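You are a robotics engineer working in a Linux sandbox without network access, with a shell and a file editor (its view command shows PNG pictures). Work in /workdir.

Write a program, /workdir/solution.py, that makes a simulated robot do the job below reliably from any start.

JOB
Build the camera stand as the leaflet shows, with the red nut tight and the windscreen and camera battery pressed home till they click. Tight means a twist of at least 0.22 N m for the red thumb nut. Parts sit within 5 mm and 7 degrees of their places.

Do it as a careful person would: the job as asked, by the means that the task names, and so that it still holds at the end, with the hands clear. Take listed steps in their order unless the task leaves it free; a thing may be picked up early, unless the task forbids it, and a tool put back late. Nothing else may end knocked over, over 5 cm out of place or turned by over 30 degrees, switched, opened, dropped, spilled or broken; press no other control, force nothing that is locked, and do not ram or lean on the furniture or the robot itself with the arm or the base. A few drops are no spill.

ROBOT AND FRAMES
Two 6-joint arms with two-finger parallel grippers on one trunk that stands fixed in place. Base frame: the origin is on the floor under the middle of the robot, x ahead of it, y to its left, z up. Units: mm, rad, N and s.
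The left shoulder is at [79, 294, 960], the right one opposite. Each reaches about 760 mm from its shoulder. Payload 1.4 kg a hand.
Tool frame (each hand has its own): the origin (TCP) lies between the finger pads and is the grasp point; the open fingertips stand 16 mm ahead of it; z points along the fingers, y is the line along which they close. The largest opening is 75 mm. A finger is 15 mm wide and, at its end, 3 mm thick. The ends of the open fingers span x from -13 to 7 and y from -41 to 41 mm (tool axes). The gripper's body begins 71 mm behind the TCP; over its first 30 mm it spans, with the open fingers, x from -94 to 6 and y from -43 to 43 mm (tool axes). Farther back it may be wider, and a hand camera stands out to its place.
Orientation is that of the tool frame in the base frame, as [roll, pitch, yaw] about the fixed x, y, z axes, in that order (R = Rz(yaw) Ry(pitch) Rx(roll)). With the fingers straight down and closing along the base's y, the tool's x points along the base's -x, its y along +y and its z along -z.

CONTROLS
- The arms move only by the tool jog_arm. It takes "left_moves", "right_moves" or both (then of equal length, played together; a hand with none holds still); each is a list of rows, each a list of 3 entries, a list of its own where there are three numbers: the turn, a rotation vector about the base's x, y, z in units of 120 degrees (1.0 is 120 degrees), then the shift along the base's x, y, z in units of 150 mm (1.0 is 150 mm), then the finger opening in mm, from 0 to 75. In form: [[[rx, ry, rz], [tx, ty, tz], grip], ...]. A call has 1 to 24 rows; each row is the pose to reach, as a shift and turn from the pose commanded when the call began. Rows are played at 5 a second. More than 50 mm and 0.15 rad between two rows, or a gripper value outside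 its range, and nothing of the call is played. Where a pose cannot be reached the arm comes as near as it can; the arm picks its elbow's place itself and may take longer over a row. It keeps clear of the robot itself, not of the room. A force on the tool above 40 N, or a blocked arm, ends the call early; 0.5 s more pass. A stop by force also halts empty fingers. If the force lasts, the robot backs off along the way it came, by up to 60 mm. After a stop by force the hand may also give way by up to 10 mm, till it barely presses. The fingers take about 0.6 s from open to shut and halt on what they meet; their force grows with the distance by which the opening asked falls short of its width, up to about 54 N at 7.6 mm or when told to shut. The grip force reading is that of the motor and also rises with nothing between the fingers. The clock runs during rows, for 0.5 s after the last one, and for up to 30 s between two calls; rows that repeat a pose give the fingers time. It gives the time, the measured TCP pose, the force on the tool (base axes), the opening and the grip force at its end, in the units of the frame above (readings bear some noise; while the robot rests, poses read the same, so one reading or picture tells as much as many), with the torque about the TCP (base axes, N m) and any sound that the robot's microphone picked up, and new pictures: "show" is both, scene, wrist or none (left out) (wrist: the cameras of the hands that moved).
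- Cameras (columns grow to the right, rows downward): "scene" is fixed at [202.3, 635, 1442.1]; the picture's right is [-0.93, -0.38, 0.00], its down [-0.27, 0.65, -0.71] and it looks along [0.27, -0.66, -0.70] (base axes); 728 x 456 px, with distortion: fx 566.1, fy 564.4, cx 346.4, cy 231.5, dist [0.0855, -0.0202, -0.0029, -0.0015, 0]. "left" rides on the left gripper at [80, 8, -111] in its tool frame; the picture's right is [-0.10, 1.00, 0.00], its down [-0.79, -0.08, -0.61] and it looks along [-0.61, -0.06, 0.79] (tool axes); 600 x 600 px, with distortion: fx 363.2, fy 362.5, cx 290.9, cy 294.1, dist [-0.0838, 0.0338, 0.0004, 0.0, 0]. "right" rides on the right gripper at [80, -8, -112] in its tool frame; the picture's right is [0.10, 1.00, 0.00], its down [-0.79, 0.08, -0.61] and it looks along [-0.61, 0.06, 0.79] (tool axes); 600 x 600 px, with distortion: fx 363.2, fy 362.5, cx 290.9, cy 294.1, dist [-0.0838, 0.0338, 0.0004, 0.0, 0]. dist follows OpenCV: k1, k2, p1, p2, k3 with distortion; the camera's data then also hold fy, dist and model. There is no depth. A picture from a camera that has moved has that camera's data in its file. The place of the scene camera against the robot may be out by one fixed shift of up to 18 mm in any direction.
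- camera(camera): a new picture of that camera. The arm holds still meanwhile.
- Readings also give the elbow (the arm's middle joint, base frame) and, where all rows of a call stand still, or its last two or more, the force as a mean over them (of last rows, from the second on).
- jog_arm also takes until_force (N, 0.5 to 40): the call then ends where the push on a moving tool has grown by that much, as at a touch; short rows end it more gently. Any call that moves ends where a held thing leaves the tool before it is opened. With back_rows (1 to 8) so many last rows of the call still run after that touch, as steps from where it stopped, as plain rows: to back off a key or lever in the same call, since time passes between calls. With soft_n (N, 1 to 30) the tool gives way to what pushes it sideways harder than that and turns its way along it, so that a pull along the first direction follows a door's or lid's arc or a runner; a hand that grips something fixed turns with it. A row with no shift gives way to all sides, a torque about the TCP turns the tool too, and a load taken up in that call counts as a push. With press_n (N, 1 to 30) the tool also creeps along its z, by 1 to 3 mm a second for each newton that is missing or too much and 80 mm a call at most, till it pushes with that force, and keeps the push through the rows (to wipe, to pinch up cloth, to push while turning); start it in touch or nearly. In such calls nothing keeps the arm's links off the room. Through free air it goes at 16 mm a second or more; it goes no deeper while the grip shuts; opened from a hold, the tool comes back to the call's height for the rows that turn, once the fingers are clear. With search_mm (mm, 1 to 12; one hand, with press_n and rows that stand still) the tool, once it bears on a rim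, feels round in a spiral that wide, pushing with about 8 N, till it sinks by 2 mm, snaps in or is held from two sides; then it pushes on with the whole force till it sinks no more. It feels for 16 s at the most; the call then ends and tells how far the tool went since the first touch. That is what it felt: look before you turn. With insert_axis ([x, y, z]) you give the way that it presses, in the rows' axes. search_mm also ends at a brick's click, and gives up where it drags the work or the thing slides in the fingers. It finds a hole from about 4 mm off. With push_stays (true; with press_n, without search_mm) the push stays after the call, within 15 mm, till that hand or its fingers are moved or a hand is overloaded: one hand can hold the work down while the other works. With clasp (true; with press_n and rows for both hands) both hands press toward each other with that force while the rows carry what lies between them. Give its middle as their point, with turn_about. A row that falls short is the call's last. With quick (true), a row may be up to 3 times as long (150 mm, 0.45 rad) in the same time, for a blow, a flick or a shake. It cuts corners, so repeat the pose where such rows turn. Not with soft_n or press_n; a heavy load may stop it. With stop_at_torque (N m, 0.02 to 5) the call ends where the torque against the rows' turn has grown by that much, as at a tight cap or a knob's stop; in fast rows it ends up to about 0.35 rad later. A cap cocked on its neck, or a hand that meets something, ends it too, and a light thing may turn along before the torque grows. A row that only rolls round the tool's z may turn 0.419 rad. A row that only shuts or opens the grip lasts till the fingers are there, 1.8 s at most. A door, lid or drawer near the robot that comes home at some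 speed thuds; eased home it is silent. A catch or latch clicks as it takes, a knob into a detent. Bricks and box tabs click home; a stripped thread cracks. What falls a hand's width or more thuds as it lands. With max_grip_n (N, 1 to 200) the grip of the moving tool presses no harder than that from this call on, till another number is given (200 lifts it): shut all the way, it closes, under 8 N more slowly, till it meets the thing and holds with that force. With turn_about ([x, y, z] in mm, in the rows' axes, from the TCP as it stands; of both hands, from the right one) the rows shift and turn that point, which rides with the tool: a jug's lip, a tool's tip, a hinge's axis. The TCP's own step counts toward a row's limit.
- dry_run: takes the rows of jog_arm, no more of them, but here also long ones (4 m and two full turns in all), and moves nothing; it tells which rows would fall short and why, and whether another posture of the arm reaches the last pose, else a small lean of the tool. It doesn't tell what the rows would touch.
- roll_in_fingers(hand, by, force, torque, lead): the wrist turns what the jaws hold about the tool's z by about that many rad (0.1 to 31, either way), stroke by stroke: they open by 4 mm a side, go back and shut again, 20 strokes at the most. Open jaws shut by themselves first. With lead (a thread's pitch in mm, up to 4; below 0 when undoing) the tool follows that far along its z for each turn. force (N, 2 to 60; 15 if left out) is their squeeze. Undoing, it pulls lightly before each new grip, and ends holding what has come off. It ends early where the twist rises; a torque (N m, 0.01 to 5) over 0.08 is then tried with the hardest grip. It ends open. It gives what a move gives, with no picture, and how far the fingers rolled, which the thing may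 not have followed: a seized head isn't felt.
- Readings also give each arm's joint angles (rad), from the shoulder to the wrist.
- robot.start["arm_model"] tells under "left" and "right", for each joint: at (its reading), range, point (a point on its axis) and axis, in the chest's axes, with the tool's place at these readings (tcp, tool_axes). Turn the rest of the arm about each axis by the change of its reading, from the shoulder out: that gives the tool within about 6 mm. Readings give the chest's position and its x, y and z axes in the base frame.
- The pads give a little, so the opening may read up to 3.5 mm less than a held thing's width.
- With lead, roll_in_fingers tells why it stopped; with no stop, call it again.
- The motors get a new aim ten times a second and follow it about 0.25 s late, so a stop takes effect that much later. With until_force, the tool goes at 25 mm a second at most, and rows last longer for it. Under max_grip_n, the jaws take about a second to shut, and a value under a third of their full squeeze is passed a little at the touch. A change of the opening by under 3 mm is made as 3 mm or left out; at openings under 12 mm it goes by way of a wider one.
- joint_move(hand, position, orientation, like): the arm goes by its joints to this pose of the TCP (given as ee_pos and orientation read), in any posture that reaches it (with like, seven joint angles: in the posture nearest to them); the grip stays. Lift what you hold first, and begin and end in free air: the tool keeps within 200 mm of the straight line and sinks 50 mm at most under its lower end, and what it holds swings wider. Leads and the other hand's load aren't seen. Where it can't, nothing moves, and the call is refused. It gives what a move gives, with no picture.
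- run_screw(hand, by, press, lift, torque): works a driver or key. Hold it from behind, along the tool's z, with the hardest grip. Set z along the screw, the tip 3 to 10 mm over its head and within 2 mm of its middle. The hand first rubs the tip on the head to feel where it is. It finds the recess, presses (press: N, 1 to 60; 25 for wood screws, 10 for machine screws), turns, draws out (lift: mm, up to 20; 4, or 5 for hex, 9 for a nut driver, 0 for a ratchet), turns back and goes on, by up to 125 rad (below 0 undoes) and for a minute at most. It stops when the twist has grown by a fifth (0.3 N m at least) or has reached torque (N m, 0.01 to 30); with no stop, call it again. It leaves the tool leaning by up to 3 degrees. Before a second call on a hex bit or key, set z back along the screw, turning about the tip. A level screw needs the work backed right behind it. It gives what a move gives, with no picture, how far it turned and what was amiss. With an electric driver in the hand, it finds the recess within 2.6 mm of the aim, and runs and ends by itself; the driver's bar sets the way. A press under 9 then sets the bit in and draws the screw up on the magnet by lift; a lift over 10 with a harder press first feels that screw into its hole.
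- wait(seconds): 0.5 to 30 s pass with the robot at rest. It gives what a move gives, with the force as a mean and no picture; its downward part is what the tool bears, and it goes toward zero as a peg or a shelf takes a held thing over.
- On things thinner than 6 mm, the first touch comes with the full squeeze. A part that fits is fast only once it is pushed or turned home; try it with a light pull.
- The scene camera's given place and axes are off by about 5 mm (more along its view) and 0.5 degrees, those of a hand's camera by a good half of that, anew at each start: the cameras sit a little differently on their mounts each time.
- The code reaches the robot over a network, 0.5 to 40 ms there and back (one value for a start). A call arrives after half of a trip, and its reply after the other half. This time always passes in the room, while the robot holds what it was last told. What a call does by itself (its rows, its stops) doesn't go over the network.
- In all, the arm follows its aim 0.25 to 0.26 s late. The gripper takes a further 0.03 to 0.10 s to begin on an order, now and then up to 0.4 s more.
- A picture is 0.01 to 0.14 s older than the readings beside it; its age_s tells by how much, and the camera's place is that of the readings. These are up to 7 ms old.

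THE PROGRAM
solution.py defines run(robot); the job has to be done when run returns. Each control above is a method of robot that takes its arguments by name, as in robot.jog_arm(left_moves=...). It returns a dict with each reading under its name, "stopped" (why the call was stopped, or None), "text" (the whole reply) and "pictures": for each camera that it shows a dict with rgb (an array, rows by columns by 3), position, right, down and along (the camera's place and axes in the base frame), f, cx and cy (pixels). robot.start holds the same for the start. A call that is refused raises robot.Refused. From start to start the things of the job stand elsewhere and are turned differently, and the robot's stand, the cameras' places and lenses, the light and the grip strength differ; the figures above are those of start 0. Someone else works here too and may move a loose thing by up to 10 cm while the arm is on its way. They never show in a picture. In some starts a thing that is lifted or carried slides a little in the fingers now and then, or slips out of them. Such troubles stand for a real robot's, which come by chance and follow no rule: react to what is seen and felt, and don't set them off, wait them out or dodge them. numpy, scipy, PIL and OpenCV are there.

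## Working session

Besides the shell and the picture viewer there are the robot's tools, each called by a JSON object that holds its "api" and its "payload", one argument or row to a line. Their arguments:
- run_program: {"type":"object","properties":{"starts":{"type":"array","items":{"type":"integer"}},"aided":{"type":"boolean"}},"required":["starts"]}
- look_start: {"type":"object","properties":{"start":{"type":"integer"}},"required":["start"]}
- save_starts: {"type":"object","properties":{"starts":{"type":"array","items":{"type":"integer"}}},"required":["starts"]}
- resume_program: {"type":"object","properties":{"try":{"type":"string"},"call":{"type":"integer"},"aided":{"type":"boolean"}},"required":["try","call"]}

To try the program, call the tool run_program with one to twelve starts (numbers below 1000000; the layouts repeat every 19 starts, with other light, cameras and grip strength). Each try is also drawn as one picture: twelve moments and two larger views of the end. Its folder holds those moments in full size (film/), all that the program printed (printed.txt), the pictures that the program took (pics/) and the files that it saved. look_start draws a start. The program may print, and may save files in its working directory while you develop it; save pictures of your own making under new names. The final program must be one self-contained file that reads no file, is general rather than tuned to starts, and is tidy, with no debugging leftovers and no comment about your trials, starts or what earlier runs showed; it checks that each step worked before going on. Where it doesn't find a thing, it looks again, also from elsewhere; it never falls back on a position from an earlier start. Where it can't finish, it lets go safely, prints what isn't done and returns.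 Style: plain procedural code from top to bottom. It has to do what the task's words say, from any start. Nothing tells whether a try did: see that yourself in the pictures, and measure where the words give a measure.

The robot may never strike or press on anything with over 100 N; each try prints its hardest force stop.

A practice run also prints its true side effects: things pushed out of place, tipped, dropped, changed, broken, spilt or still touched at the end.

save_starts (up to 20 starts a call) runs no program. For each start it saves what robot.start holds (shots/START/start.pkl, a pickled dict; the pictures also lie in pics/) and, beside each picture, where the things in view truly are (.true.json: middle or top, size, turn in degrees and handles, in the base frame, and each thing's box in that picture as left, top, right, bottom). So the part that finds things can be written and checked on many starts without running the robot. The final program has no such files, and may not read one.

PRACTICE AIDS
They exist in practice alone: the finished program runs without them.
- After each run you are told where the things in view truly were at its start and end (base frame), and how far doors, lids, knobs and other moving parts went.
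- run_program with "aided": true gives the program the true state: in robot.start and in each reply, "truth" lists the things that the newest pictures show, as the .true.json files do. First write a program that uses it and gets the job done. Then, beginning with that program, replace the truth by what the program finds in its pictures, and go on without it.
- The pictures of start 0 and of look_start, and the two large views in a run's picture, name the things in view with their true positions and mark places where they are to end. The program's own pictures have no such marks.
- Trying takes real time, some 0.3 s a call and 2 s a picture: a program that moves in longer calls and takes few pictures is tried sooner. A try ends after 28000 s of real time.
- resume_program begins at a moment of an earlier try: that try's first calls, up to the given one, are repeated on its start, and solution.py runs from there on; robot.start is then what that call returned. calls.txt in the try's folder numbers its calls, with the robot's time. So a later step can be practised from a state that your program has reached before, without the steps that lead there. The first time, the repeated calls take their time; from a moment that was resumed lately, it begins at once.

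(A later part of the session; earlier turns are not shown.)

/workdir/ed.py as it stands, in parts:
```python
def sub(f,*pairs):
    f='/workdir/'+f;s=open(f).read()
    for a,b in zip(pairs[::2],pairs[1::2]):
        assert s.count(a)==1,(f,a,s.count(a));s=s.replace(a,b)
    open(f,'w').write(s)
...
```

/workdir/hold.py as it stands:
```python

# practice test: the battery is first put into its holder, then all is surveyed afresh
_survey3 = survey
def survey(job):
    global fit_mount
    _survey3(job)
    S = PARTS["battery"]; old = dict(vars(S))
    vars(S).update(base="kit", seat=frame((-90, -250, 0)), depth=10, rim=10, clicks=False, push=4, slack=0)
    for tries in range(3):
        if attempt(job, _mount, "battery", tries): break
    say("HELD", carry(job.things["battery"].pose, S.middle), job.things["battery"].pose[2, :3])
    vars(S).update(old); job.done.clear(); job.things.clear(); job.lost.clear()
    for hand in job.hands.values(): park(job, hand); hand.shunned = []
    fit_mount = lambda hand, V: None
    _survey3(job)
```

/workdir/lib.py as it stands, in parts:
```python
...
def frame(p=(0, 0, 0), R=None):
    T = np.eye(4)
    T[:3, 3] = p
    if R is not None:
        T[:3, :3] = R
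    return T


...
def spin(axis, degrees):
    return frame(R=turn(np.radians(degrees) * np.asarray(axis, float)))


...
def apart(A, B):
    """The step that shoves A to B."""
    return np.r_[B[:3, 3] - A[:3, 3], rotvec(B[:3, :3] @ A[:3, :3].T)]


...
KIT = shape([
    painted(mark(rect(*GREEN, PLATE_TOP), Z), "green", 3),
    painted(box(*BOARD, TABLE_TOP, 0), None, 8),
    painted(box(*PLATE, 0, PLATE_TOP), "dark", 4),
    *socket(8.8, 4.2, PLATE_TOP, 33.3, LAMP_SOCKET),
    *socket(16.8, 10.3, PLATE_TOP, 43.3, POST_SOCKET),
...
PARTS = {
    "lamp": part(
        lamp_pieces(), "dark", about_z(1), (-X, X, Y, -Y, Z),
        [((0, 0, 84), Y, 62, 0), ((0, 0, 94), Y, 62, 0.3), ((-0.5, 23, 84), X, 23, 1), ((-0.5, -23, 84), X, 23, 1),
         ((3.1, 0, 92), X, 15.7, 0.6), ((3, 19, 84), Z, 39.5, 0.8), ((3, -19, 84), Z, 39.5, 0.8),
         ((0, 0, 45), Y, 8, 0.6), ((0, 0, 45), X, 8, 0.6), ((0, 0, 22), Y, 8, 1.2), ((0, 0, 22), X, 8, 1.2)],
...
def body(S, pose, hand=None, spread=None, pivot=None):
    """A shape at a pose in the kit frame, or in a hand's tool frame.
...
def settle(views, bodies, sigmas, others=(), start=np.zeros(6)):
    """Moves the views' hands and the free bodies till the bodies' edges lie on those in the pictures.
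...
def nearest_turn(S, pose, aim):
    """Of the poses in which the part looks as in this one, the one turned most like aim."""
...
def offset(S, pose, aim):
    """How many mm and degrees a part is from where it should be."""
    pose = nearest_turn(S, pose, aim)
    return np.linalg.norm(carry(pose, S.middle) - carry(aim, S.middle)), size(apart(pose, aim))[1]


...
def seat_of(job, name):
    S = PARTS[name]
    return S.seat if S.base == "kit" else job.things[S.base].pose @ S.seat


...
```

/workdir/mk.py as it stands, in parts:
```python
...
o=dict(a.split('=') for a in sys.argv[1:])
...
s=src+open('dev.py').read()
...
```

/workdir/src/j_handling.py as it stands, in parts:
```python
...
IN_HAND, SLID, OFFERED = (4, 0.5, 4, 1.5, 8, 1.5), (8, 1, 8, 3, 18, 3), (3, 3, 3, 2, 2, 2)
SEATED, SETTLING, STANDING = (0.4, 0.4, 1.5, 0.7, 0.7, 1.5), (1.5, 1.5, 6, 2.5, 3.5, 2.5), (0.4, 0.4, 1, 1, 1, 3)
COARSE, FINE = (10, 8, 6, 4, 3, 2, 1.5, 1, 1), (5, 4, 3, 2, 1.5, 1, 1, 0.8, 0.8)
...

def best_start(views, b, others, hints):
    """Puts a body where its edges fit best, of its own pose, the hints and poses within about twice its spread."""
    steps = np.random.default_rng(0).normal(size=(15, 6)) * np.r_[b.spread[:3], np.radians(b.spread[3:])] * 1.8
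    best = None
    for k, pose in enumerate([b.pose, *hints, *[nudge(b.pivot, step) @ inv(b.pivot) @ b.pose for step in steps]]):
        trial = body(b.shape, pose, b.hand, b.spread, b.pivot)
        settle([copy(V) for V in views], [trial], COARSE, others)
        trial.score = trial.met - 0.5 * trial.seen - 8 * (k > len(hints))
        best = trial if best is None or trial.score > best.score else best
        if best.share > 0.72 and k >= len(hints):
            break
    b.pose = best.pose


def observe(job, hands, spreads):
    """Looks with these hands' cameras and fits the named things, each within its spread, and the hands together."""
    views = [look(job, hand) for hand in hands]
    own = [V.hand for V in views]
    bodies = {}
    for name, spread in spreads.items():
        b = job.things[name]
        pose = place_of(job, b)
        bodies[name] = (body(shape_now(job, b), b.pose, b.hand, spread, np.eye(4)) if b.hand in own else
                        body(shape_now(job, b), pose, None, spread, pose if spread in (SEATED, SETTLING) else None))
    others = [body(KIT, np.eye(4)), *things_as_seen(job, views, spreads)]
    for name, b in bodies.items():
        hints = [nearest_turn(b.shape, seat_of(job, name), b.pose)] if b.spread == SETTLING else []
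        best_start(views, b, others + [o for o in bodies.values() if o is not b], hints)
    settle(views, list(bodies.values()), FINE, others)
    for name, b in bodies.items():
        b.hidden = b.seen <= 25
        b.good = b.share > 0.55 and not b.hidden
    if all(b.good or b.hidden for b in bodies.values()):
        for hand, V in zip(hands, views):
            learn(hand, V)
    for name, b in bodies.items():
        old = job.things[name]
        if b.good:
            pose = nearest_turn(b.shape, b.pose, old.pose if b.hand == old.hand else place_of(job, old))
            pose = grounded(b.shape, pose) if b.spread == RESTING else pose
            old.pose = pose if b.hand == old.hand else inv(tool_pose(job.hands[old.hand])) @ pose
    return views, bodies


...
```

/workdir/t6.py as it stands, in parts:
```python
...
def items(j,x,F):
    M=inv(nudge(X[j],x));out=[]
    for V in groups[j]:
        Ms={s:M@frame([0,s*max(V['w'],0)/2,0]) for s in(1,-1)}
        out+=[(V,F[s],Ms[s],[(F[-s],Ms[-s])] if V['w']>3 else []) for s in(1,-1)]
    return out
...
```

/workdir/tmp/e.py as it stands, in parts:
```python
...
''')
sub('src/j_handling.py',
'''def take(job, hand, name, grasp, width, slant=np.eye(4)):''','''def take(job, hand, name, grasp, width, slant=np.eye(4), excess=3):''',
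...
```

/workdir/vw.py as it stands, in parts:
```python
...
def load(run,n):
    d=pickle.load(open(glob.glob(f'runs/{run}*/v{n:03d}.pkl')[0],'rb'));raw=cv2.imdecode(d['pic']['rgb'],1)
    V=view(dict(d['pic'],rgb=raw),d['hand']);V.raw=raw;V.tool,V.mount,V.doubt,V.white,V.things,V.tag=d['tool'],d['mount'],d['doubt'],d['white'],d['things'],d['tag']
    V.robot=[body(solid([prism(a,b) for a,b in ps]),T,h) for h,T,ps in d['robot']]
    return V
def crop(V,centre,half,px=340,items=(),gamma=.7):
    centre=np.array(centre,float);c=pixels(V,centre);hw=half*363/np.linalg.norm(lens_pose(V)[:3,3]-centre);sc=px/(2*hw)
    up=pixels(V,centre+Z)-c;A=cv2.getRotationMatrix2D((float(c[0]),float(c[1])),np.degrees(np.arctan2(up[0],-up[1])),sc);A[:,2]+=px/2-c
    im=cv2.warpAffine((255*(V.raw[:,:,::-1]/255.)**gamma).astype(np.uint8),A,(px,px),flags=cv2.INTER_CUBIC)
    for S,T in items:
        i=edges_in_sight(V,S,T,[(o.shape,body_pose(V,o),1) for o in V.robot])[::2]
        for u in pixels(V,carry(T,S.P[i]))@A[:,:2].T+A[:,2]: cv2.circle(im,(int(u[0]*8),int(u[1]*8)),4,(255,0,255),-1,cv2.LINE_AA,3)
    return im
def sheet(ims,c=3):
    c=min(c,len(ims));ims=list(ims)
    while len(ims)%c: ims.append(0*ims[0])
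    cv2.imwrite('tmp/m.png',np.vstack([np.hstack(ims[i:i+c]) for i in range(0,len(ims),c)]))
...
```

```bash
cd /workdir && W=200 ./lg 041 'survey|HELD|TROUBLE|DONE' | cut -c1-200; for s in 86 87 88; do echo == $s; grep -E "o0[0-9][0-9] " runs/041_start$s/log.txt | sed -n '1,30p' | cut -c1-60 | awk '{printf "%s %s %s | ", $3,$4,$5}'; echo; done
```

```text
== 041_start86
[17 53s] survey 0.85 0.89 0.86 0.80 0.86 0.85 0.81 missing []
[70 235s] HELD [ -90.7 -250.4   16. ] [-0. -0.  1.]
[89 280s] survey 0.85 0.91 0.91 0.81 0.84 0.77 0.78 missing []
[140 409s] DONE lamp offset 0.3 mm 0.7 deg
[170 466s] DONE diffuser offset 1.1 mm 4.5 deg
[201 516s] DONE microphone offset 2.5 mm 0.7 deg
[240 599s] DONE windscreen offset 1.4 mm 1.2 deg
[278 660s] DONE post offset 0.7 mm 0.9 deg
[319 752s] DONE arm offset 1.9 mm 4.3 deg
[339 790s] TROUBLE mount:2471 mount:2320 bring_home:2241 put_in:2115 line_up:2023 misfit:2430 misfit:2013 Trouble('the nut does not show in the left hand')
[404 908s] TROUBLE mount:2471 mount:2320 bring_home:2241 put_in:2120 Trouble('the nut does not enter its seat')
[481 1058s] TROUBLE mount:2471 mount:2320 bring_home:2241 put_in:2120 Trouble('the nut does not enter its seat')
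[511 1109s] TROUBLE mount:2471 mount:2323 screw_down:2227 Trouble('the nut does not come tight')
[575 1392s] TROUBLE mount:2471 mount:2327 Trouble('the nut does not sit in its place')
[597 1428s] TROUBLE mount:2471 mount:2327 Trouble('the nut does not sit in its place')
[607 1452s] TROUBLE mount:2471 mount:2320 bring_home:2236 pick_up:1916 take:1814 Trouble('the nut is not where it was')
[607 1452s] TROUBLE build:2336 Trouble('giving up on the nut')
== 041_start87
[18 54s] survey 0.81 0.84 0.80 0.77 0.81 0.79 0.83 missing []
[55 153s] HELD [ -90.5 -251.6   17.2] [-0. -0.  1.]
[75 199s] survey 0.80 0.82 0.72 0.76 0.83 0.81 0.81 missing []
[77 234s] TROUBLE mount:2471 mount:2320 bring_home:2236 pick_up:1916 take:1814 Trouble('the lamp is not where it was')
[90 311s] TROUBLE mount:2471 mount:2320 bring_home:2236 pick_up:1916 take:1828 Trouble('the right hand did not get hold of the lamp')
[114 397s] TROUBLE mount:2471 mount:2320 bring_home:2242 regrasp:1976 hand_over:1941 take:1814 Trouble('the lamp is not where it was')
[125 425s] TROUBLE mount:2471 mount:2320 bring_home:2242 regrasp:1976 hand_over:1941 take:1814 Trouble('the lamp is not where it was')
[144 490s] TROUBLE mount:2471 mount:2320 bring_home:2236 pick_up:1916 take:1814 Trouble('the lamp is not where it was')
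[155 534s] TROUBLE mount:2471 mount:2320 bring_home:2236 pick_up:1916 take:1814 Trouble('the lamp is not where it was')
[166 577s] TROUBLE mount:2471 mount:2320 bring_home:2236 pick_up:1916 take:1814 Trouble('the lamp is not where it was')
[166 577s] TROUBLE build:2336 Trouble('giving up on the lamp')
== 041_start88
[19 59s] survey 0.83 0.90 0.87 0.83 0.86 0.86 0.86 missing []
[33 147s] TROUBLE mount:2320 bring_home:2242 regrasp:1976 hand_over:1941 take:1814 Trouble('the battery is not where it was')
[45 196s] TROUBLE mount:2320 bring_home:2242 regrasp:1976 hand_over:1941 take:1814 Trouble('the battery is not where it was')
[94 344s] HELD [ -90.7 -248.7   16.4] [-0.  0.  1.]
[118 461s] survey 0.65 0.79 0.80 0.82 0.87 0.79 0.84 missing []
[134 522s] TROUBLE mount:2471 mount:2320 bring_home:2242 regrasp:1976 hand_over:1941 take:1828 Trouble('the left hand did not get hold of the lamp')
[150 556s] TROUBLE mount:2471 mount:2320 bring_home:2242 regrasp:1976 hand_over:1941 take:1828 Trouble('the left hand did not get hold of the lamp')
[191 780s] TROUBLE mount:2471 mount:2320 bring_home:2242 regrasp:1976 hand_over:1940 check_hold:1852 Trouble('the lamp does not show in the right hand')
[196 787s] TROUBLE check_hold:1852 Trouble('the lamp does not show in the right hand')
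[199 798s] TROUBLE mount:2471 mount:2315 recover:2306 put_aside:1893 glide:867 play:2393 play:837 Trouble('the right arm was stopped: stopped in row 11 (right hand): the force on the tool passed its l
[204 802s] TROUBLE check_hold:1852 Trouble('the lamp does not show in the right hand')
[206 807s] TROUBLE mount:2471 mount:2315 recover:2306 put_aside:1893 glide:867 play:2393 play:837 Trouble('the right arm was stopped: stopped in row 6 (right hand): the force on the tool passed its li
[211 811s] TROUBLE check_hold:1852 Trouble('the lamp does not show in the right hand')
[213 816s] TROUBLE mount:2471 mount:2315 recover:2306 put_aside:1893 glide:867 play:2393 play:837 Trouble('the right arm was stopped: stopped in row 5 (right hand): the force on the tool passed its li
[218 820s] TROUBLE check_hold:1852 Trouble('the lamp does not show in the right hand')
[220 825s] TROUBLE mount:2471 mount:2315 recover:2306 put_aside:1893 glide:867 play:2393 play:837 Trouble('the right arm was stopped: stopped in row 4 (right hand): the force on the tool passed its li
[220 825s] TROUBLE build:2336 Trouble('giving up on the lamp')
[224 830s] TROUBLE put_aside:1892 travel:965 play:2393 play:837 Trouble('the right arm was stopped: stopped in row 4 (right hand): the force on the tool passed its limit at 40 N (the readings are from
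== 041_start89
[17 54s] survey 0.91 0.93 0.89 0.85 0.88 0.82 0.87 missing []
[68 236s] HELD [ -89.  -250.    15.8] [ 0. -0.  1.]
[94 299s] TROUBLE survey:2514 survey:2483 survey:2260 find_kit:1139 Trouble('the stand plate is not to be found')
== 86
o008 r kit0.91 | o009 r kit0.93 | o010 r kit0.93 | o011 r kit0.82 | o012 r kit0.83 | o013 r kit0.85 | o014 l kit0.93 | o015 l kit0.94 | o017 l kit0.62 | o019 l kit0.70 | o021 l kit0.69 | o023 l kit0.75 | o025 l kit0.77 | o033 r kit0.82 | o034 r kit0.81 | o035 r kit0.78 | o036 l kit0.37 | o037 l kit0.55 | o039 l kit0.61 | o041 l kit0.83 | o043 l kit0.88 | o045 l kit0.89 | o047 l kit0.82 | o049 l kit0.86 | o050 r kit0.83 | o051 r kit0.81 | o053 r kit0.93 | o055 r kit0.96 | o057 r kit0.94 | o059 r kit0.87 | 
== 87
o008 r kit0.86 | o009 r kit0.82 | o010 r kit0.90 | o011 l kit0.73 | o012 l kit0.78 | o014 l kit0.80 | o016 l kit0.80 | o018 l kit0.87 | o020 l kit0.85 | o028 r kit0.26 | o031 r kit0.65 | o034 l kit0.20 | o035 l kit0.39 | o036 l kit0.64 | o037 r kit0.12 | o038 l kit0.66 | o039 l kit0.63 | o040 r kit0.10 | o041 l kit0.51 | o044 r kit0.39 | o047 r kit0.42 | o050 r kit0.41 | 
== 88
o008 l kit0.69 | o009 l kit0.70 | o010 l kit0.83 | o011 r kit0.97 | o012 l kit0.87 | o013 l kit0.92 | o014 r kit0.94 | o015 l kit0.89 | o018 l kit0.89 | o019 l kit0.85 | o020 l kit0.91 | o021 r kit0.89 | o022 r kit0.92 | o024 r kit0.83 | o026 r kit0.83 | o028 r kit0.83 | o030 r kit0.83 | o040 r kit0.85 | o041 r kit0.85 | o042 r kit0.81 | o043 l kit0.64 | o044 r kit0.86 | o045 r kit0.88 | o046 l kit0.73 | o047 r kit0.83 | o054 r kit0.91 | o055 r kit0.89 | o056 r kit0.72 | o057 r kit0.86 | o058 r kit0.89 | 
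```

```bash
cd /workdir && sed -n '1,60p' runs/041_start88/log.txt | cut -c1-230; cat om.py | head -20
```

```text
[19 59s]   adopt post [105.2 175.1  94.6] up [ 0. -0.  1.] 0.84 -0.01 1045 [568]
[19 59s]   adopt microphone [ 120.  -270.6   45.1] up [ 0. -0.  1.] 0.91 0.84 396 [334]
[19 59s]   adopt diffuser [  29.6 -256.3   25.8] up [-0. -0.  1.] 0.85 0.75 234 [159]
[19 59s]   adopt nut [-119.3  152.6   11.4] up [0. 0. 1.] 0.93 0.89 473 [803, 679, 649]
[19 59s]   adopt arm [  0.7 285.9  11.1] up [ 0. -0.  1.] 0.85 0.65 1723 [1869, 1585]
[19 59s]   adopt windscreen [-172.5 -121.2   13.1] up [-1. -0.  0.] 0.92 0.85 292 [431, 430, 303]
[19 59s]   adopt battery [-135.7 -183.     6.4] up [-1.   0.1  0. ] 0.95 0.94 189 [377, 293]
[19 59s]   adopt lamp [ 110.9 -105.5   30.9] up [-0.  1.  0.] 0.95 0.95 648 [791, 580]
[19 59s]   adopt camera [-153.   -59.3   29.1] up [-0. -0.  1.] 0.91 0.97 527 [525, 467, 463]
[19 59s] survey 0.83 0.90 0.87 0.83 0.86 0.86 0.86 missing []
[19 59s] make_sure battery [377, 293] [] calls 0 changed False
[19 59s] take battery left w25.0 slant[0. 0. 0.]0 p[-130.2 -182.2   23.1] tilt4 az107 grasp [16.7  0.  22. ] [-1.  0. -0.]
[22 96s] o008 l kit0.69 (-0.3 1.8 -0.2|-0.0 0.4 0.2) battery 0.91/107 (0.3 0.1 0.5|0.3 -0.7 -0.1)
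[27 104s] o009 l kit0.70 (-0.2 -0.0 -1.0|-0.2 0.2 -0.0) battery 0.93/71 (-0.5 -0.2 1.5|0.0 -1.0 0.6)
[27 104s] hand_over p[-121.5  103.2   83.7] tilt45 az-105
[30 141s] o010 l kit0.83 (0.4 0.3 -1.9|0.2 0.2 -0.2) battery 0.91/56 (0.3 -0.0 0.3|0.3 -1.3 0.6)
[30 141s] take battery right w11.0 slant[0. 0. 0.]0 p[-115.1   77.2   86.7] tilt26 az104 grasp [-0.  -6.3 -2. ] [0.  0.5 0.9]
[33 147s] o011 r kit0.97 (1.7 -1.5 -0.3|-0.2 -0.3 -0.2) battery 0.39/70 (-0.0 0.2 -0.3|-0.3 0.1 -0.3)
[33 147s] TROUBLE mount:2320 bring_home:2242 regrasp:1976 hand_over:1941 take:1814 Trouble('the battery is not where it was')
[39 154s] o012 l kit0.87 (0.0 0.0 -0.2|-0.1 0.0 -0.0) battery 0.95/57 (-0.3 0.0 0.2|-0.0 0.4 0.2)
[39 154s] hand_over p[-91.8 190.9 144.1] tilt54 az-82
[43 190s] o013 l kit0.92 (-0.0 -0.7 -0.2|0.0 -0.1 -0.4) battery 0.93/56 (-0.1 0.0 0.1|0.1 0.1 -0.1)
[43 190s] take battery right w11.0 slant[0. 0. 0.]0 p[-88.5 159.5 132.3] tilt58 az98 grasp [ 0.   6.4 35. ] [-0.  -0.5 -0.9]
[45 196s] o014 r kit0.94 (0.6 -0.4 0.1|0.1 -0.2 -0.1) battery 0.45/138 (-0.2 -0.5 0.3|-0.7 0.8 0.5)
[45 196s] TROUBLE mount:2320 bring_home:2242 regrasp:1976 hand_over:1941 take:1814 Trouble('the battery is not where it was')
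[49 200s] o015 l kit0.89 (0.0 -0.2 -0.2|-0.0 0.1 -0.1) battery 0.96/74 (1.9 -0.0 -0.4|0.2 -3.0 0.0)
[49 200s] put_aside battery
[53 214s] let_go F [-4.7  1.2  4. ] slack (0.4 0.8 -3.5|0.1 -0.4 -0.3)
[55 217s] hunt battery
[57 221s]   look_at v016 left [-50.7   0.   15.4] kit 0.87
[57 221s]   adopt battery [-51.4  -0.6  13.5] up [ 1. -0.  0.] 1.00 0.86 114 [185]
[59 226s]   look_at v017 left [-55.3   1.6  12.6] kit 0.87
[59 226s]   adopt battery [-51.5  -0.6  13.2] up [ 1. -0. -0.] 0.98 0.81 252 [337]
[59 226s] make_sure battery [337] [] calls 0 changed False
[59 226s] take battery left w25.0 slant[0. 0. 0.]0 p[-44.3   4.3  29.5] tilt15 az-141 grasp [16.3  0.  25.3] [-1.   0.  -0.3]
[61 258s] o018 l kit0.89 (2.0 -0.5 0.2|0.0 -0.5 0.1) battery 1.00/92 (-0.1 0.1 0.7|0.8 -1.1 -0.0)
[67 266s] o019 l kit0.85 (-0.6 -0.4 -0.8|0.1 0.0 -0.0) battery 0.80/85 (-0.1 -0.1 0.3|-0.4 -0.1 0.4)
[67 266s] hand_over p[-80.5 130.   95.1] tilt43 az-118
[69 301s] o020 l kit0.91 (0.7 0.2 0.4|-0.0 -0.1 0.0) battery 1.00/83 (-0.2 0.0 0.2|-0.1 0.2 -0.3)
[69 301s] take battery right w11.0 slant[0. 0. 0.]0 p[-85.   99.   93.7] tilt53 az79 grasp [-0.  -6.3 -2. ] [0.  0.5 0.9]
[71 306s] o021 r kit0.89 (1.3 -0.4 -0.6|-0.1 -0.0 -0.2) battery 1.00/84 (0.2 0.3 -0.1|0.7 0.5 0.2)
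[79 320s] o022 r kit0.92 (-0.4 0.5 -0.3|0.1 -0.0 0.0) battery 0.92/60 (0.1 -0.0 -0.1|-0.2 -0.1 -0.0)
[79 320s] put_in battery p[ -90.  -255.6   33.4] tilt30 az88
[83 331s] o024 r kit0.83 (-0.2 1.0 0.2|-0.2 0.2 -0.1) l kit0.82 (0.4 0.4 -0.3|0.0 -0.3 0.2) battery 0.88/151 (-0.0 0.2 0.0|0.4 -0.1 0.3)
[83 331s] misfit 15 (1.1 1.8 -16.7|-0.3 0.4 2.3) F [-0.6  0.4  1.6]
[84 334s] home_in 1 (0.3 -0.5 -1.4|-0.3 0.2 0.2)
[86 334s] o026 r kit0.83 (0.4 -0.7 -0.2|-0.1 0.0 -0.3) l kit0.84 (0.0 0.2 -0.1|-0.0 -0.1 0.1) battery 0.92/149 (-0.0 0.1 0.0|0.1 0.1 -0.2)
[86 334s] misfit 15 (0.1 -0.6 -1.3|-0.7 0.5 0.3) F [-0.7 -1.   2.7]
[88 339s] sink 2 reached 0.3 (-0.5 0.7 0.3|0.7 -0.3 -0.3) F [-2.6 -1.7 14.3]
[90 339s] o028 r kit0.83 (0.0 -0.2 0.4|0.0 -0.1 -0.1) l kit0.83 (-0.2 0.1 -0.2|-0.0 -0.1 0.0) battery 0.86/72 (0.0 -0.0 -0.0|0.1 0.2 0.3)
[90 339s] misfit 0 (0.1 -0.4 -0.6|0.1 0.3 1.0) F [-2.6 -1.7 14.3]
[90 339s] let_go F [-2.6 -1.7 14.3] slack (1.3 -0.3 -2.5|0.2 -0.3 0.2)
[94 344s] o030 r kit0.83 (-0.4 0.9 -0.2|-0.0 0.1 0.2) l kit0.86 (-0.3 -0.0 -0.1|-0.0 -0.0 0.0) battery 0.92/154 (-0.1 0.3 -0.0|0.5 0.2 0.2)
[94 344s] HELD [ -90.7 -248.7   16.4] [-0.  0.  1.]
[113 393s]   adopt post [104.5 173.9  95.6] up [0. 0. 1.] 0.83 -0.27 704 [342]
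[113 393s]   adopt microphone [ 119.1 -269.8   45.3] up [ 0. -0.  1.] 0.91 0.82 202 [174]
[113 393s] hunt diffuser
[115 424s]   look_at v031 right [ 130. -100.   50.] kit 0.83
[115 424s]   adopt diffuser [  30.1 -254.8   25. ] up [0. 0. 1.] 0.72 0.50 479 [223]
[118 461s]   look_at v032 right [  30.1 -256.6   20.4] kit 0.83
import sys,glob,cv2,numpy as np
run=glob.glob(f'runs/{sys.argv[1]}*')[0];ims=[]
for n in sys.argv[2:]:
    im=cv2.imread(f'{run}/o{int(n):03d}.jpg');cv2.putText(im,n,(3,14),0,0.5,(0,255,255),1);ims+=np.hsplit(im,im.shape[1]//im.shape[0])
c=min(4,len(ims))
while len(ims)%c: ims.append(0*ims[0])
cv2.imwrite('tmp/m.png',np.vstack([np.hstack(ims[i:i+c]) for i in range(0,len(ims),c)]))
```

```bash
cd /workdir && awk -F'[][ ]' '$2>=170 && $2<=206' runs/041_start88/log.txt | cut -c1-260
```

```text
[170 623s]   look_at v050 left [-110.    0.   50.] kit 0.63
[173 655s]   look_at v051 right [ 130. -100.   50.] kit 0.72
[175 683s]   look_at v052 right [-120. -200.   50.] kit 0.80
[175 683s]   adopt lamp [-20.1 -39.9  39.8] up [0. 1. 0.] 0.58 0.36 2135 [788]
[178 721s]   look_at v053 left [  0.4 -50.9  36.5] kit 0.69
[178 721s]   adopt lamp [-20.2 -39.7  39. ] up [0. 1. 0.] 0.61 0.33 2701 [1039]
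[178 721s] make_sure lamp [1039] [] calls 0 changed False
[179 755s] take lamp right w8.0 slant[0. 0. 0.]0 p[-26.8 -35.7  41.5] tilt15 az-25 grasp [ 0.   2.6 44.3] [ 0.  -1.   0.3]
[182 762s] o054 r kit0.91 (-6.5 -4.0 1.0|0.4 0.4 1.3) lamp 0.96/190 (-0.0 0.0 -0.5|0.0 0.1 -0.0)
[187 768s] o055 r kit0.89 (-0.7 0.7 0.5|0.3 -0.2 0.3) lamp 0.94/124 (-0.6 0.1 0.7|-0.2 -0.1 -0.0)
[187 768s] hand_over p[-135.9 -176.4  102.2] tilt50 az125
[190 780s] o056 r kit0.72 (-3.5 -8.7 -7.3|0.2 0.2 1.2) lamp 0.33/202 (0.2 -0.1 1.4|0.5 1.8 0.2)
[191 780s] o057 r kit0.86 (1.3 -1.0 0.4|0.0 0.3 0.1) lamp 0.41/115 (0.1 -0.2 -1.3|0.6 -1.9 0.4)
[191 780s] TROUBLE mount:2471 mount:2320 bring_home:2242 regrasp:1976 hand_over:1940 check_hold:1852 Trouble('the lamp does not show in the right hand')
[191 780s] STATE lamp3 191
[195 787s] o058 r kit0.89 (-1.1 -0.9 -0.3|-0.2 0.7 -0.1) lamp 0.52/183 (-0.5 0.2 1.7|0.2 -0.1 -0.5)
[196 787s] o059 r kit0.88 (0.5 -0.7 0.1|-0.1 0.2 0.0) lamp 0.49/100 (1.1 0.1 -4.2|-1.5 -4.3 -0.6)
[196 787s] TROUBLE check_hold:1852 Trouble('the lamp does not show in the right hand')
[196 787s] put_aside lamp
[199 798s]    > jog_arm right {} F [-1.4, -2.6, 9.9] T [0.14, 0.23, 0.03] w 7.2 58.2 | ['stops so far: 1, the hardest at 42 N', 'stopped in row 11 (right hand): the force on the tool passed its limit at 42 N (the readings are from after the stop); the commande
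[199 798s] TROUBLE mount:2471 mount:2315 recover:2306 put_aside:1893 glide:867 play:2393 play:837 Trouble('the right arm was stopped: stopped in row 11 (right hand): the force on the tool passed its limit at 42 N (the readings are from after the stop); the com
[199 798s] STATE lamp4 199
[200 799s]    > jog_arm left {} F [-0.7, -0.4, -0.3] T [0.03, -0.01, 0.01] w 75.1 0.0 | ['stops so far: 1, the hardest at 42 N']
[201 800s]    > jog_arm right {} F [-1.2, -0.5, 8.7] T [0.21, 0.16, -0.01] w 7.2 57.8 | ['stops so far: 1, the hardest at 42 N']
[202 802s]    > jog_arm right {} F [-1.1, -3.1, -3.2] T [0.05, -0.05, 0.01] w 7.0 57.8 | ['stops so far: 1, the hardest at 42 N']
[203 802s] o060 r kit0.73 (-2.4 0.1 0.1|-0.1 -0.1 1.2) lamp 0.16/123 (0.0 -0.0 -0.1|-0.2 -0.0 0.0)
[204 802s] o061 r kit0.80 (-1.0 0.3 -0.2|0.3 -0.1 0.4) lamp 0.34/102 (-2.2 0.5 6.3|-0.1 -12.7 -0.2)
[204 802s] TROUBLE check_hold:1852 Trouble('the lamp does not show in the right hand')
[204 802s] put_aside lamp
[205 806s]    > jog_arm right {} F [-4.2, 2.2, 28.4] T [-0.24, 0.27, -0.06] w 7.2 58.5 | ['stops so far: 1, the hardest at 42 N']
[206 807s]    > jog_arm right {} F [-2.6, -0.7, 6.3] T [-0.11, 0.0, -0.01] w 7.2 58.0 | ['stops so far: 2, the hardest at 42 N', 'stopped in row 6 (right hand): the force on the tool passed its limit at 42 N (the readings are from after the stop); the commande
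[206 807s] TROUBLE mount:2471 mount:2315 recover:2306 put_aside:1893 glide:867 play:2393 play:837 Trouble('the right arm was stopped: stopped in row 6 (right hand): the force on the tool passed its limit at 42 N (the readings are from after the stop); the comm
[206 807s] STATE lamp5 206
```

```bash
cd /workdir && python om.py 041_start88 11 14 21 55 56 57 58 60
```

```text
(no output)
```

View /workdir/tmp/m.png

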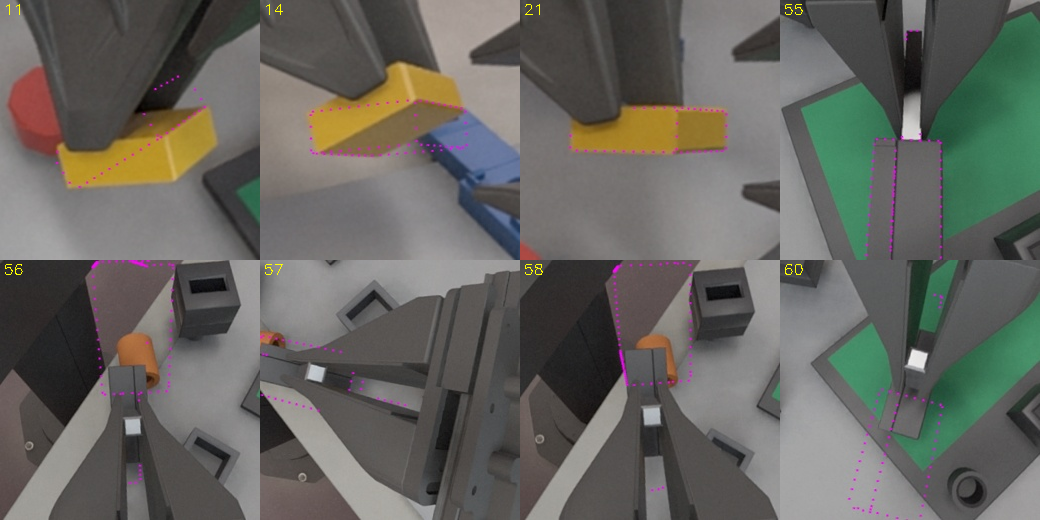

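```bash
cd /workdir && awk -F'[][ ]' '$2>=319' runs/041_start86/log.txt | grep -v -E "lean|twist|home_in|STATE|>" | cut -c1-230 | awk 'NR<14 || NR>62' | head -70; cat tmp/p2a.txt | cut -c1-200
```

```text
[319 752s] o113 r kit0.85 (0.5 -0.8 1.0|-0.1 -0.0 -0.2) l kit0.90 (0.1 0.5 -0.4|0.0 0.0 -0.0) post 0.93/274 (0.2 -0.2 -0.2|-0.0 -0.1 -0.8) arm 0.89/1053 (-0.2 -0.1 0.0|-0.1 0.0 -0.1)
[319 752s] DONE arm offset 1.9 mm 4.3 deg
[319 752s] make_sure nut [594, 517, 459, 401] [-1.0, 1.0] calls 0 changed False
[320 759s] take nut left w33.0 slant[0. 0. 0.]0 p[-42.2 159.1  21. ] tilt43 az-96 grasp [ 0.   5.4 20.4] [ 0.  -0.7 -0.7]
[322 762s] o114 l kit0.85 (-9.9 3.1 -5.0|0.3 1.3 0.1) nut 0.88/107 (-0.1 -0.3 -0.1|-0.0 -0.3 1.3)
[327 768s] o115 l kit0.84 (-2.1 0.2 -0.2|-0.1 -0.0 -0.3) nut 0.96/94 (-0.1 0.1 0.1|0.2 -0.0 -0.1)
[327 768s] put_in nut p[ 53.3   3.1 202.6] tilt46 az-30
[331 778s] o117 l kit0.39 (0.4 2.6 -0.5|0.3 0.0 0.3) r kit0.78 (1.2 -1.2 1.7|0.1 -0.2 -0.3) post 0.91/338 (-0.2 -0.1 -0.1|0.0 0.1 0.1) nut 0.64/175 (-0.4 -0.0 0.6|0.0 -0.1 -0.0)
[331 778s] misfit 18.2 (1.8 -3.9 -12.4|-0.8 -1.3 -0.0) F [ 4.2 -2.6  1.4]
[335 784s] o119 l kit0.75 (0.1 1.9 -1.4|0.2 0.2 0.2) r kit0.79 (0.5 -1.0 0.4|0.0 -0.0 -0.2) post 0.91/350 (-0.1 -0.3 -0.0|-0.1 0.0 -0.1) nut 0.60/175 (0.3 0.0 -0.4|-0.3 0.2 0.1)
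[335 784s] misfit 18.2 (-6.9 2.0 3.1|0.9 2.3 0.0) F [ 1.8 -0.6  0.9]
[339 790s] o121 l kit0.37 (0.6 0.8 -0.2|0.0 -0.0 0.1) r kit0.78 (0.3 -0.5 0.2|0.0 -0.0 -0.1) post 0.89/375 (-0.1 -0.1 0.5|-0.1 0.0 -0.1) nut 0.46/180 (-0.3 0.1 0.5|-0.2 -0.1 -0.0)
[339 790s] TROUBLE mount:2471 mount:2320 bring_home:2241 put_in:2115 line_up:2023 misfit:2430 misfit:2013 Trouble('the nut does not show in the left hand')
[443 982s] shake 2 slack (-3.2 -2.8 -5.5|-0.8 1.2 -0.1) F [-6.8 -4.3 -1. ]
[445 989s] shake 3.5 slack (-4.5 -3.5 -5.7|-1.1 1.7 -0.2) F [2.1 1.2 2.8]
[448 996s] sink 8 reached 14.9 (3.3 1.6 15.1|0.4 -1.1 0.7) F [-7.3 -4.9 -2.1]
[451 998s] o153 r kit0.63 (0.9 -1.0 0.4|-0.0 -0.1 -0.1) l kit0.27 (-0.4 -0.3 -0.3|0.0 0.0 -0.1) post 0.78/290 (-0.1 0.0 0.2|0.1 -0.0 0.1) nut 0.77/175 (0.1 -0.0 -0.1|0.0 0.3 0.2)
[451 998s] misfit 18.2 (1.2 1.0 -7.8|0.1 0.2 -0.0) F [-3.8 -2.4 -3. ]
[456 1007s] o155 r kit0.80 (0.4 -0.7 0.0|-0.0 -0.0 -0.1) l kit0.26 (-0.3 -0.1 -0.1|-0.0 0.1 -0.0) post 0.78/304 (0.0 0.1 -0.1|0.0 0.0 0.0) nut 0.78/171 (0.2 -0.0 -0.3|0.1 -0.0 0.1)
[456 1007s] misfit 18.2 (-0.5 -0.7 -1.6|0.2 -0.3 0.0) F [-3.9 -2.5  0.3]
[459 1013s] shake 2 slack (-6.3 -3.2 -7.8|-1.4 2.2 -0.2) F [0.5 0.  2.5]
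[461 1019s] shake 3.5 slack (-5.2 -2.7 -7.3|-1.0 2.0 -0.4) F [-5.7 -3.8  0.2]
[464 1027s] sink 8 reached 13.7 (4.1 3.9 15.0|0.5 -0.9 0.3) F [0.2 0.1 0.7]
[467 1028s] o157 r kit0.85 (-0.2 0.3 -0.2|-0.0 0.0 0.1) l kit0.26 (-0.2 -0.2 0.0|0.0 0.0 -0.0) post 0.80/300 (0.0 -0.1 -0.1|-0.0 0.0 0.0) nut 0.77/175 (0.2 -0.0 -0.3|0.1 0.0 0.1)
[467 1028s] misfit 18.2 (1.7 1.1 -5.0|0.4 -0.3 0.0) F [-0.7 -0.3 -2.4]
[472 1037s] o159 r kit0.67 (-0.2 0.4 -0.0|0.0 0.0 0.1) l kit0.25 (-0.2 -0.1 0.0|-0.0 0.0 -0.0) post 0.78/313 (0.0 -0.1 -0.0|-0.0 0.0 0.0) nut 0.79/175 (0.2 -0.0 -0.4|0.1 0.0 0.1)
[472 1037s] misfit 18.2 (0.1 -0.0 -0.1|0.0 -0.1 0.0) F [3.3 3.1 1.6]
[475 1042s] shake 2 slack (-4.4 -2.3 -5.9|-0.8 1.7 0.1) F [0.7 0.5 2.1]
[477 1049s] shake 3.5 slack (-3.5 -1.9 -5.5|-0.5 1.3 -0.3) F [-6.  -3.7 -0.4]
[480 1056s] sink 8 reached 14.1 (0.7 2.1 14.9|0.6 -0.4 0.6) F [7.  3.3 2.9]
[481 1058s] TROUBLE mount:2471 mount:2320 bring_home:2241 put_in:2120 Trouble('the nut does not enter its seat')
[485 1061s] o160 r kit0.81 (0.6 -0.3 0.4|0.1 -0.1 -0.1) nut 0.96/103 (-0.1 0.0 0.1|0.0 -0.0 0.0)
[485 1061s] put_in nut p[ 59.8  -2.5 201.9] tilt46 az60
[490 1071s] o162 r kit0.83 (-0.3 0.5 -0.1|0.0 0.1 0.1) l kit0.85 (-8.8 7.4 5.8|-0.2 -0.5 -0.5) post 0.93/361 (-0.1 -0.0 -0.0|0.1 0.0 0.0) nut 0.91/174 (0.1 -0.0 -0.2|-0.0 0.0 0.0)
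[490 1071s] misfit 18.2 (-2.4 -0.9 -15.1|-0.1 -0.6 -0.0) F [-7.5 -3.  -2.8]
[495 1078s] o164 r kit0.75 (0.1 -0.2 -0.5|-0.1 0.0 0.0) l kit0.86 (-0.3 1.1 -0.2|-0.1 -0.2 -0.1) post 0.97/380 (-0.1 0.0 0.4|0.1 0.0 0.0) nut 0.95/168 (0.1 -0.0 -0.2|-0.0 0.0 -0.0)
[495 1078s] misfit 18.2 (-0.1 0.1 2.0|-0.1 -0.2 -0.0) F [7.8 2.9 2.7]
[497 1082s] sink 2 reached 5.4 (0.2 0.3 5.4|0.2 0.2 -0.1) F [ 0.6 -0.2  0.9]
[499 1082s] o166 r kit0.71 (0.3 -0.1 0.2|-0.0 -0.0 0.0) l kit0.85 (-0.2 0.6 -0.2|-0.1 -0.1 -0.1) post 0.98/373 (-0.1 0.0 0.0|0.0 0.0 -0.0) nut 0.90/164 (0.1 -0.0 -0.1|-0.1 0.0 -0.1)
[499 1082s] misfit 0 (0.6 0.7 -5.6|0.4 -0.4 0.0) F [ 0.6 -0.2  0.9]
[499 1082s] let_go F [ 0.6 -0.2  0.9] slack (1.3 -0.0 1.0|-0.1 -0.6 -0.2)
[503 1086s] o168 r kit0.70 (-0.6 0.9 -0.5|0.0 0.1 0.1) l kit0.85 (-0.2 0.2 0.0|-0.1 0.1 -0.1) post 0.98/372 (-0.0 0.0 0.0|0.0 -0.0 -0.0) nut 0.82/251 (-0.0 -0.1 0.0|-0.1 -0.1 -0.3)
[506 1096s] o169 l kit0.31 (0.0 0.2 0.2|0.0 -0.0 0.0) nut 0.24/127 (0.1 -0.1 -0.6|-0.1 0.3 -1.9) post 0.18/51 (-0.0 0.0 -0.0|-0.1 -0.1 -0.3)
[511 1109s] o170 l kit0.68 (-3.6 12.9 -0.1|0.4 0.8 0.4) nut 0.89/125 (0.7 -0.3 0.2|1.2 -0.2 3.2) post 0.96/124 (-0.1 -0.0 0.0|0.0 -0.0 -0.2) arm 0.91/604 (-0.2 -0.0 0.2|0.0 -0.0 -0.1)
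[511 1109s] TROUBLE mount:2471 mount:2323 screw_down:2227 Trouble('the nut does not come tight')
[513 1112s] hunt nut
[515 1115s]   look_at v171 left [ 62.8  -0.  193.4] kit 0.81
[515 1115s]   adopt nut [ 61.4  -2.7 196.5] up [0.  0.1 1. ] 0.95 0.80 117 [121]
[517 1118s]   look_at v172 left [ 61.5  -3.  195.7] kit 0.80
[517 1118s]   adopt nut [ 61.5  -3.  197. ] up [0. 0. 1.] 0.93 0.90 229 [235]
[519 1125s] o173 l kit0.06 (-0.1 0.3 -0.3|0.1 0.1 0.0) nut 0.32/125 (-0.0 0.0 0.6|0.1 -0.2 -0.4) post 0.21/81 (0.0 -0.1 -0.0|0.3 0.1 0.4)
[531 1192s] o174 l kit0.73 (-1.0 3.0 -2.5|0.7 0.5 0.1) nut 0.71/127 (0.1 -0.1 -0.1|-0.4 0.3 -1.0) post 0.60/77 (0.1 -0.3 1.4|-0.2 0.1 -0.6) arm 0.42/466 (-1.8 1.2 0.2|-0.3 0.9 0.6)
[542 1254s] o175 l kit0.82 (0.2 0.7 -0.5|0.3 0.1 0.0) nut 0.50/123 (-0.4 0.6 0.0|0.4 0.5 -4.1) post 0.36/114 (0.1 -0.4 -0.1|0.4 0.1 -1.2) arm 0.37/407 (-0.2 0.6 -0.5|-0.4 0.8 0.5)
[553 1316s] o176 l kit0.82 (0.1 0.6 -0.2|0.1 0.0 0.0) nut 0.41/117 (-0.1 0.2 0.3|0.4 0.2 0.7) post 0.49/61 (0.1 -0.1 -0.1|0.3 0.2 0.2) arm 0.42/443 (-0.7 -0.8 0.2|-0.5 0.4 0.2)
[565 1379s] o177 l kit0.82 (0.5 2.3 0.0|0.3 0.0 0.2) nut 0.47/116 (0.0 0.1 0.2|0.1 0.3 -1.2) post 0.49/75 (0.1 -0.3 0.0|0.3 0.1 -0.6) arm 0.46/459 (-1.3 -0.4 0.7|-0.2 0.2 0.0)
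[575 1392s] o178 l kit0.74 (2.2 4.2 0.8|0.1 -0.1 0.6) nut 0.68/117 (-0.4 -1.0 0.1|0.0 0.1 -1.4) post 0.80/10 (-0.0 0.0 -1.0|-0.1 -0.2 -0.1) arm 0.84/455 (0.6 0.2 -0.3|-0.1 0.0 -0.0)
[575 1392s] TROUBLE mount:2471 mount:2327 Trouble('the nut does not sit in its place')
[577 1394s] hunt nut
[579 1397s]   look_at v179 left [ 57.9  -3.9 195.8] kit 0.89
[579 1397s]   adopt nut [ 61.8  -2.6 191.2] up [0. 0. 1.] 0.93 0.94 107 [127]
[582 1404s]   look_at v180 left [ 61.8  -2.9 190.4] kit 0.75
[582 1404s]   adopt nut [ 60.2  -1.9 192.9] up [0.  0.1 1. ] 0.94 0.83 224 [213]
[585 1412s] o181 l kit0.27 (0.0 1.9 -0.4|0.4 0.1 0.1) nut 0.31/116 (-0.0 0.0 0.6|-0.4 0.2 2.4) post 0.57/76 (0.1 -0.2 -0.3|0.2 0.0 -0.3)
[597 1428s] o182 l kit0.26 (0.5 1.4 -0.0|0.1 0.0 0.2) nut 0.45/119 (-0.0 -0.4 -0.4|0.7 -0.0 -4.0) post 0.88/17 (-0.0 0.0 0.1|-0.3 -0.0 0.3) arm 0.80/438 (0.0 0.4 -0.0|0.0 0.1 0.1)
[597 1428s] TROUBLE mount:2471 mount:2327 Trouble('the nut does not sit in its place')
[599 1430s] hunt nut
[601 1434s]   look_at v183 left [ 57.7  -6.5 194.8] kit 0.88
[601 1434s]   adopt nut [ 59.3  -2.3 193.6] up [ 0.  -0.1  1. ] 0.89 0.86 112 [122]
[604 1441s]   look_at v184 left [ 59.3  -2.7 192.9] kit 0.77
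[604 1441s]   adopt nut [ 60.5  -1.7 192.8] up [0.  0.1 1. ] 0.91 0.82 225 [204]
40 (498, 0)  lam:pp dif:p mic:p win:p pos:p arm:pH nut:p cam:p bat:p 149s
41 (398, 50)  lam:pH dif:p mic:p win:p pos:p arm:pp nut:p cam:p bat:pp 284s
42 (448, 0)  lam:pp dif:p mic:p win:pp pos:p arm:p nut:p cam:p bat:p 369s
43 (448, 150)  lam:pp dif:p mic:p win:p pos:p arm:p nut:p cam:p bat:p 87s
44 (398, 50)  lam:pH dif:p mic:p win:p pos:p arm:p nut:p cam:p bat:p 56s
45 (448, -50)  lam:p~p dif:p mic:p win:p pos:p arm:pp nut:p cam:p bat:pp 130s
46 (448, 150)  lam:pH dif:p mic:p win:p pos:p arm:pp nut:p cam:p bat:pp 89s
47 (448, 0)  lam:pH dif:p mic:p win:p pos:p arm:p nut:p cam:pp bat:p 55s
48 (498, 100)  lam:pH dif:p mic:p win:pp pos:p arm:pH nut:p cam:p~ bat:p 105s
49 (498, 0)  lam:pH dif:p mic:p win:pp pos:p arm:p nut:p cam:pp bat:pp 150s
50 (498, 100)  lam:p!8pH dif:p mic:p win:p pos:p arm:pp nut:p cam:p bat:p 46s
51 (448, 100)  lam:pH dif:p mic:p win:p pos:p arm:pp nut:p cam:p bat:p 42s
52 (498, 0)  lam:p~H dif:p mic:p win:p~ pos:p arm:p nut:p cam:pp bat:p 59s
53 (498, 100)  lam:pp dif:p mic:p win:p pos:p arm:pp nut:p cam:p~ bat:pp 77s
54 (498, -50)  lam:pH dif:p mic:p win:p pos:p arm:pH nut:p cam:p bat:p 31s
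55 (498, 0)  lam:ppH dif:p mic:p win:p pos:p arm:p nut:p cam:p bat:p 58s
```

```bash
cd /workdir && cat vw.py st.py | head -60; grep -l "does not show" runs/0{29,30,32,33,35,37}*/log.txt | head -30; grep -h "does not show" runs/038*/printed.txt
```

```text
from lib import *
import pickle,glob,sys
np.set_printoptions(precision=2,suppress=True,linewidth=200)
def load(run,n):
    d=pickle.load(open(glob.glob(f'runs/{run}*/v{n:03d}.pkl')[0],'rb'));raw=cv2.imdecode(d['pic']['rgb'],1)
    V=view(dict(d['pic'],rgb=raw),d['hand']);V.raw=raw;V.tool,V.mount,V.doubt,V.white,V.things,V.tag=d['tool'],d['mount'],d['doubt'],d['white'],d['things'],d['tag']
    V.robot=[body(solid([prism(a,b) for a,b in ps]),T,h) for h,T,ps in d['robot']]
    return V
def crop(V,centre,half,px=340,items=(),gamma=.7):
    centre=np.array(centre,float);c=pixels(V,centre);hw=half*363/np.linalg.norm(lens_pose(V)[:3,3]-centre);sc=px/(2*hw)
    up=pixels(V,centre+Z)-c;A=cv2.getRotationMatrix2D((float(c[0]),float(c[1])),np.degrees(np.arctan2(up[0],-up[1])),sc);A[:,2]+=px/2-c
    im=cv2.warpAffine((255*(V.raw[:,:,::-1]/255.)**gamma).astype(np.uint8),A,(px,px),flags=cv2.INTER_CUBIC)
    for S,T in items:
        i=edges_in_sight(V,S,T,[(o.shape,body_pose(V,o),1) for o in V.robot])[::2]
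        for u in pixels(V,carry(T,S.P[i]))@A[:,:2].T+A[:,2]: cv2.circle(im,(int(u[0]*8),int(u[1]*8)),4,(255,0,255),-1,cv2.LINE_AA,3)
    return im
def sheet(ims,c=3):
    c=min(c,len(ims));ims=list(ims)
    while len(ims)%c: ims.append(0*ims[0])
    cv2.imwrite('tmp/m.png',np.vstack([np.hstack(ims[i:i+c]) for i in range(0,len(ims),c)]))
if __name__=='__main__':
    sheet([cv2.resize(load(sys.argv[1],int(n)).raw[::-1,::-1,::-1],(400,400),interpolation=cv2.INTER_AREA) for n in sys.argv[2:]])
from lib import *
import lib,pickle,glob,sys,time
np.set_printoptions(precision=2,suppress=True,linewidth=200)
def state(run,tag):
    st=pickle.load(open(glob.glob(f'runs/{run}*/state_{tag}.pkl')[0],'rb'))
    job=SimpleNamespace(robot=None,hands=st['hands'],things={n:SimpleNamespace(shape=PARTS[n],**d) for n,d in st['things'].items()});vars(job).update(st['more'])
    return job
def tilt_of(T): return "p%s tilt%.0f az%.0f" % (T[:3, 3].round(0), np.degrees(np.arccos(-T[2, 2])), np.degrees(np.arctan2(T[1, 2], T[0, 2])))
def why(job,hand,T,width,lift,by,skip):
    solids=obstacles(job,hand,skip,False)
    qs=[postures_for(hand,t[None]) for t in (T,backed(T,APPROACH),raised(T,lift))]
    return tilt_of(T),'q',qs[0][0],'margin',[round(leeway(q)[0],2) for q in qs],'free',[round(clearance(hand,q,solids,opened(width,by))[0],1) for q in qs]
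runs/029_start32/log.txt
runs/032_start110/log.txt
runs/033_start45/log.txt
runs/033_start46/log.txt
runs/033_start47/log.txt
```

```bash
cd /workdir && python - <<'E'
from ed import *
sub('src/j_handling.py',
'''def best_start(views, b, others, hints):''',
'''def swung(pose):
    """The poses in the tool frame that a held part can come to by swinging between the fingertips."""
    return [frame(8 * Z) @ spin(Y, angle) @ frame(-8 * Z) @ pose for angle in range(15, 360, 15)]


def best_start(views, b, others, hints):''',
'''        hints = [nearest_turn(b.shape, seat_of(job, name), b.pose)] if b.spread == SETTLING else []
''','''        hints = ([nearest_turn(b.shape, seat_of(job, name), b.pose)] if b.spread == SETTLING else
                 swung(b.pose) if b.spread == SLID else [])
''')
E
python mk.py add=hold.py
cat > h1.py <<'E'
"""offline: SLID fit on saved views.  h1.py RUN n... | h1.py wrong RUN..."""
import os; os.environ['OMP_NUM_THREADS']=os.environ['OPENBLAS_NUM_THREADS']='1'
from vw import *
import time
def fit(V,name,pose,spread=SLID):
    b=body(PARTS[name],pose,V.hand,spread,np.eye(4));others=[body(KIT,np.eye(4))]+[body(PARTS[n],t[2]) for n,t in V.things.items() if n!=name]
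    best_start([V],b,others,swung(pose));W=copy(V);settle([W],[b],FINE,others);return b
if sys.argv[1]!='wrong':
    ims=[]
    for a in sys.argv[1:]:
        run,n=a.split(':');V=load(run,int(n));name=V.tag[-1];t=time.time();b=fit(V,name,V.things[name][1]);s=apart(V.things[name][1],b.pose)
        print(a,name,'%.2f/%d'%(b.share,b.seen),np.degrees(s[3:]).round(),'%.1fs'%(time.time()-t))
        ims.append(crop(V,V.tool[:3,3],70,260,[(b.shape,V.tool@b.pose)]))
    sheet(ims,4)
else:
    rng=np.random.default_rng(0)
    for run in sys.argv[2:]:
        for f in sorted(glob.glob(f'runs/{run}*/v*.pkl')):
            d=pickle.load(open(f,'rb'))
            if not isinstance(d['tag'],list) or len(d['tag'])!=1 or d['things'][d['tag'][0]][0]!=d['hand']: continue
            name=d['tag'][0]
            if PARTS[name].give: continue
            V=load(f.split('/')[1],int(f[-7:-4]));true=V.things[name][1];a=rng.uniform(25,100)*rng.choice([-1,1]);z=rng.uniform(4,12)
            b=fit(V,name,frame(z*Z)@spin(Y,a)@frame(-z*Z)@true);o=offset(b.shape,b.pose,true)
            print(f[5:],name,'a%.0f'%a,'%.2f/%d'%(b.share,b.seen),'off %.1f %.0f'%o,'' if o[0]<3 and o[1]<6 else 'WRONG' if b.share>.55 and b.seen>25 else 'miss',flush=True)
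E
python h1.py 041_start88:56 041_start88:57 041_start88:58 041_start88:60 041_start88:61 041_start88:10 041_start88:13; python h1.py wrong 037_start62 037_start63 037_start64 | awk '{print $2,$3,$4,$6,$7,$8}' | paste - - - | column -t
```

```text
041_start88:56 lamp 0.72/158 [  -3. -122.    3.] 1.1s
041_start88:57 lamp 0.76/149 [  -3. -122.    2.] 1.1s
041_start88:58 lamp 0.54/133 [  -7. -127.   -0.] 1.2s
041_start88:60 lamp 0.65/157 [  -3. -120.    4.] 1.1s
041_start88:61 lamp 0.63/156 [  -3. -120.    3.] 1.1s
041_start88:10 battery 0.95/56 [1. 0. 1.] 0.5s
041_start88:13 battery 0.67/73 [1. 6. 1.] 0.5sbash: column: command not found
```

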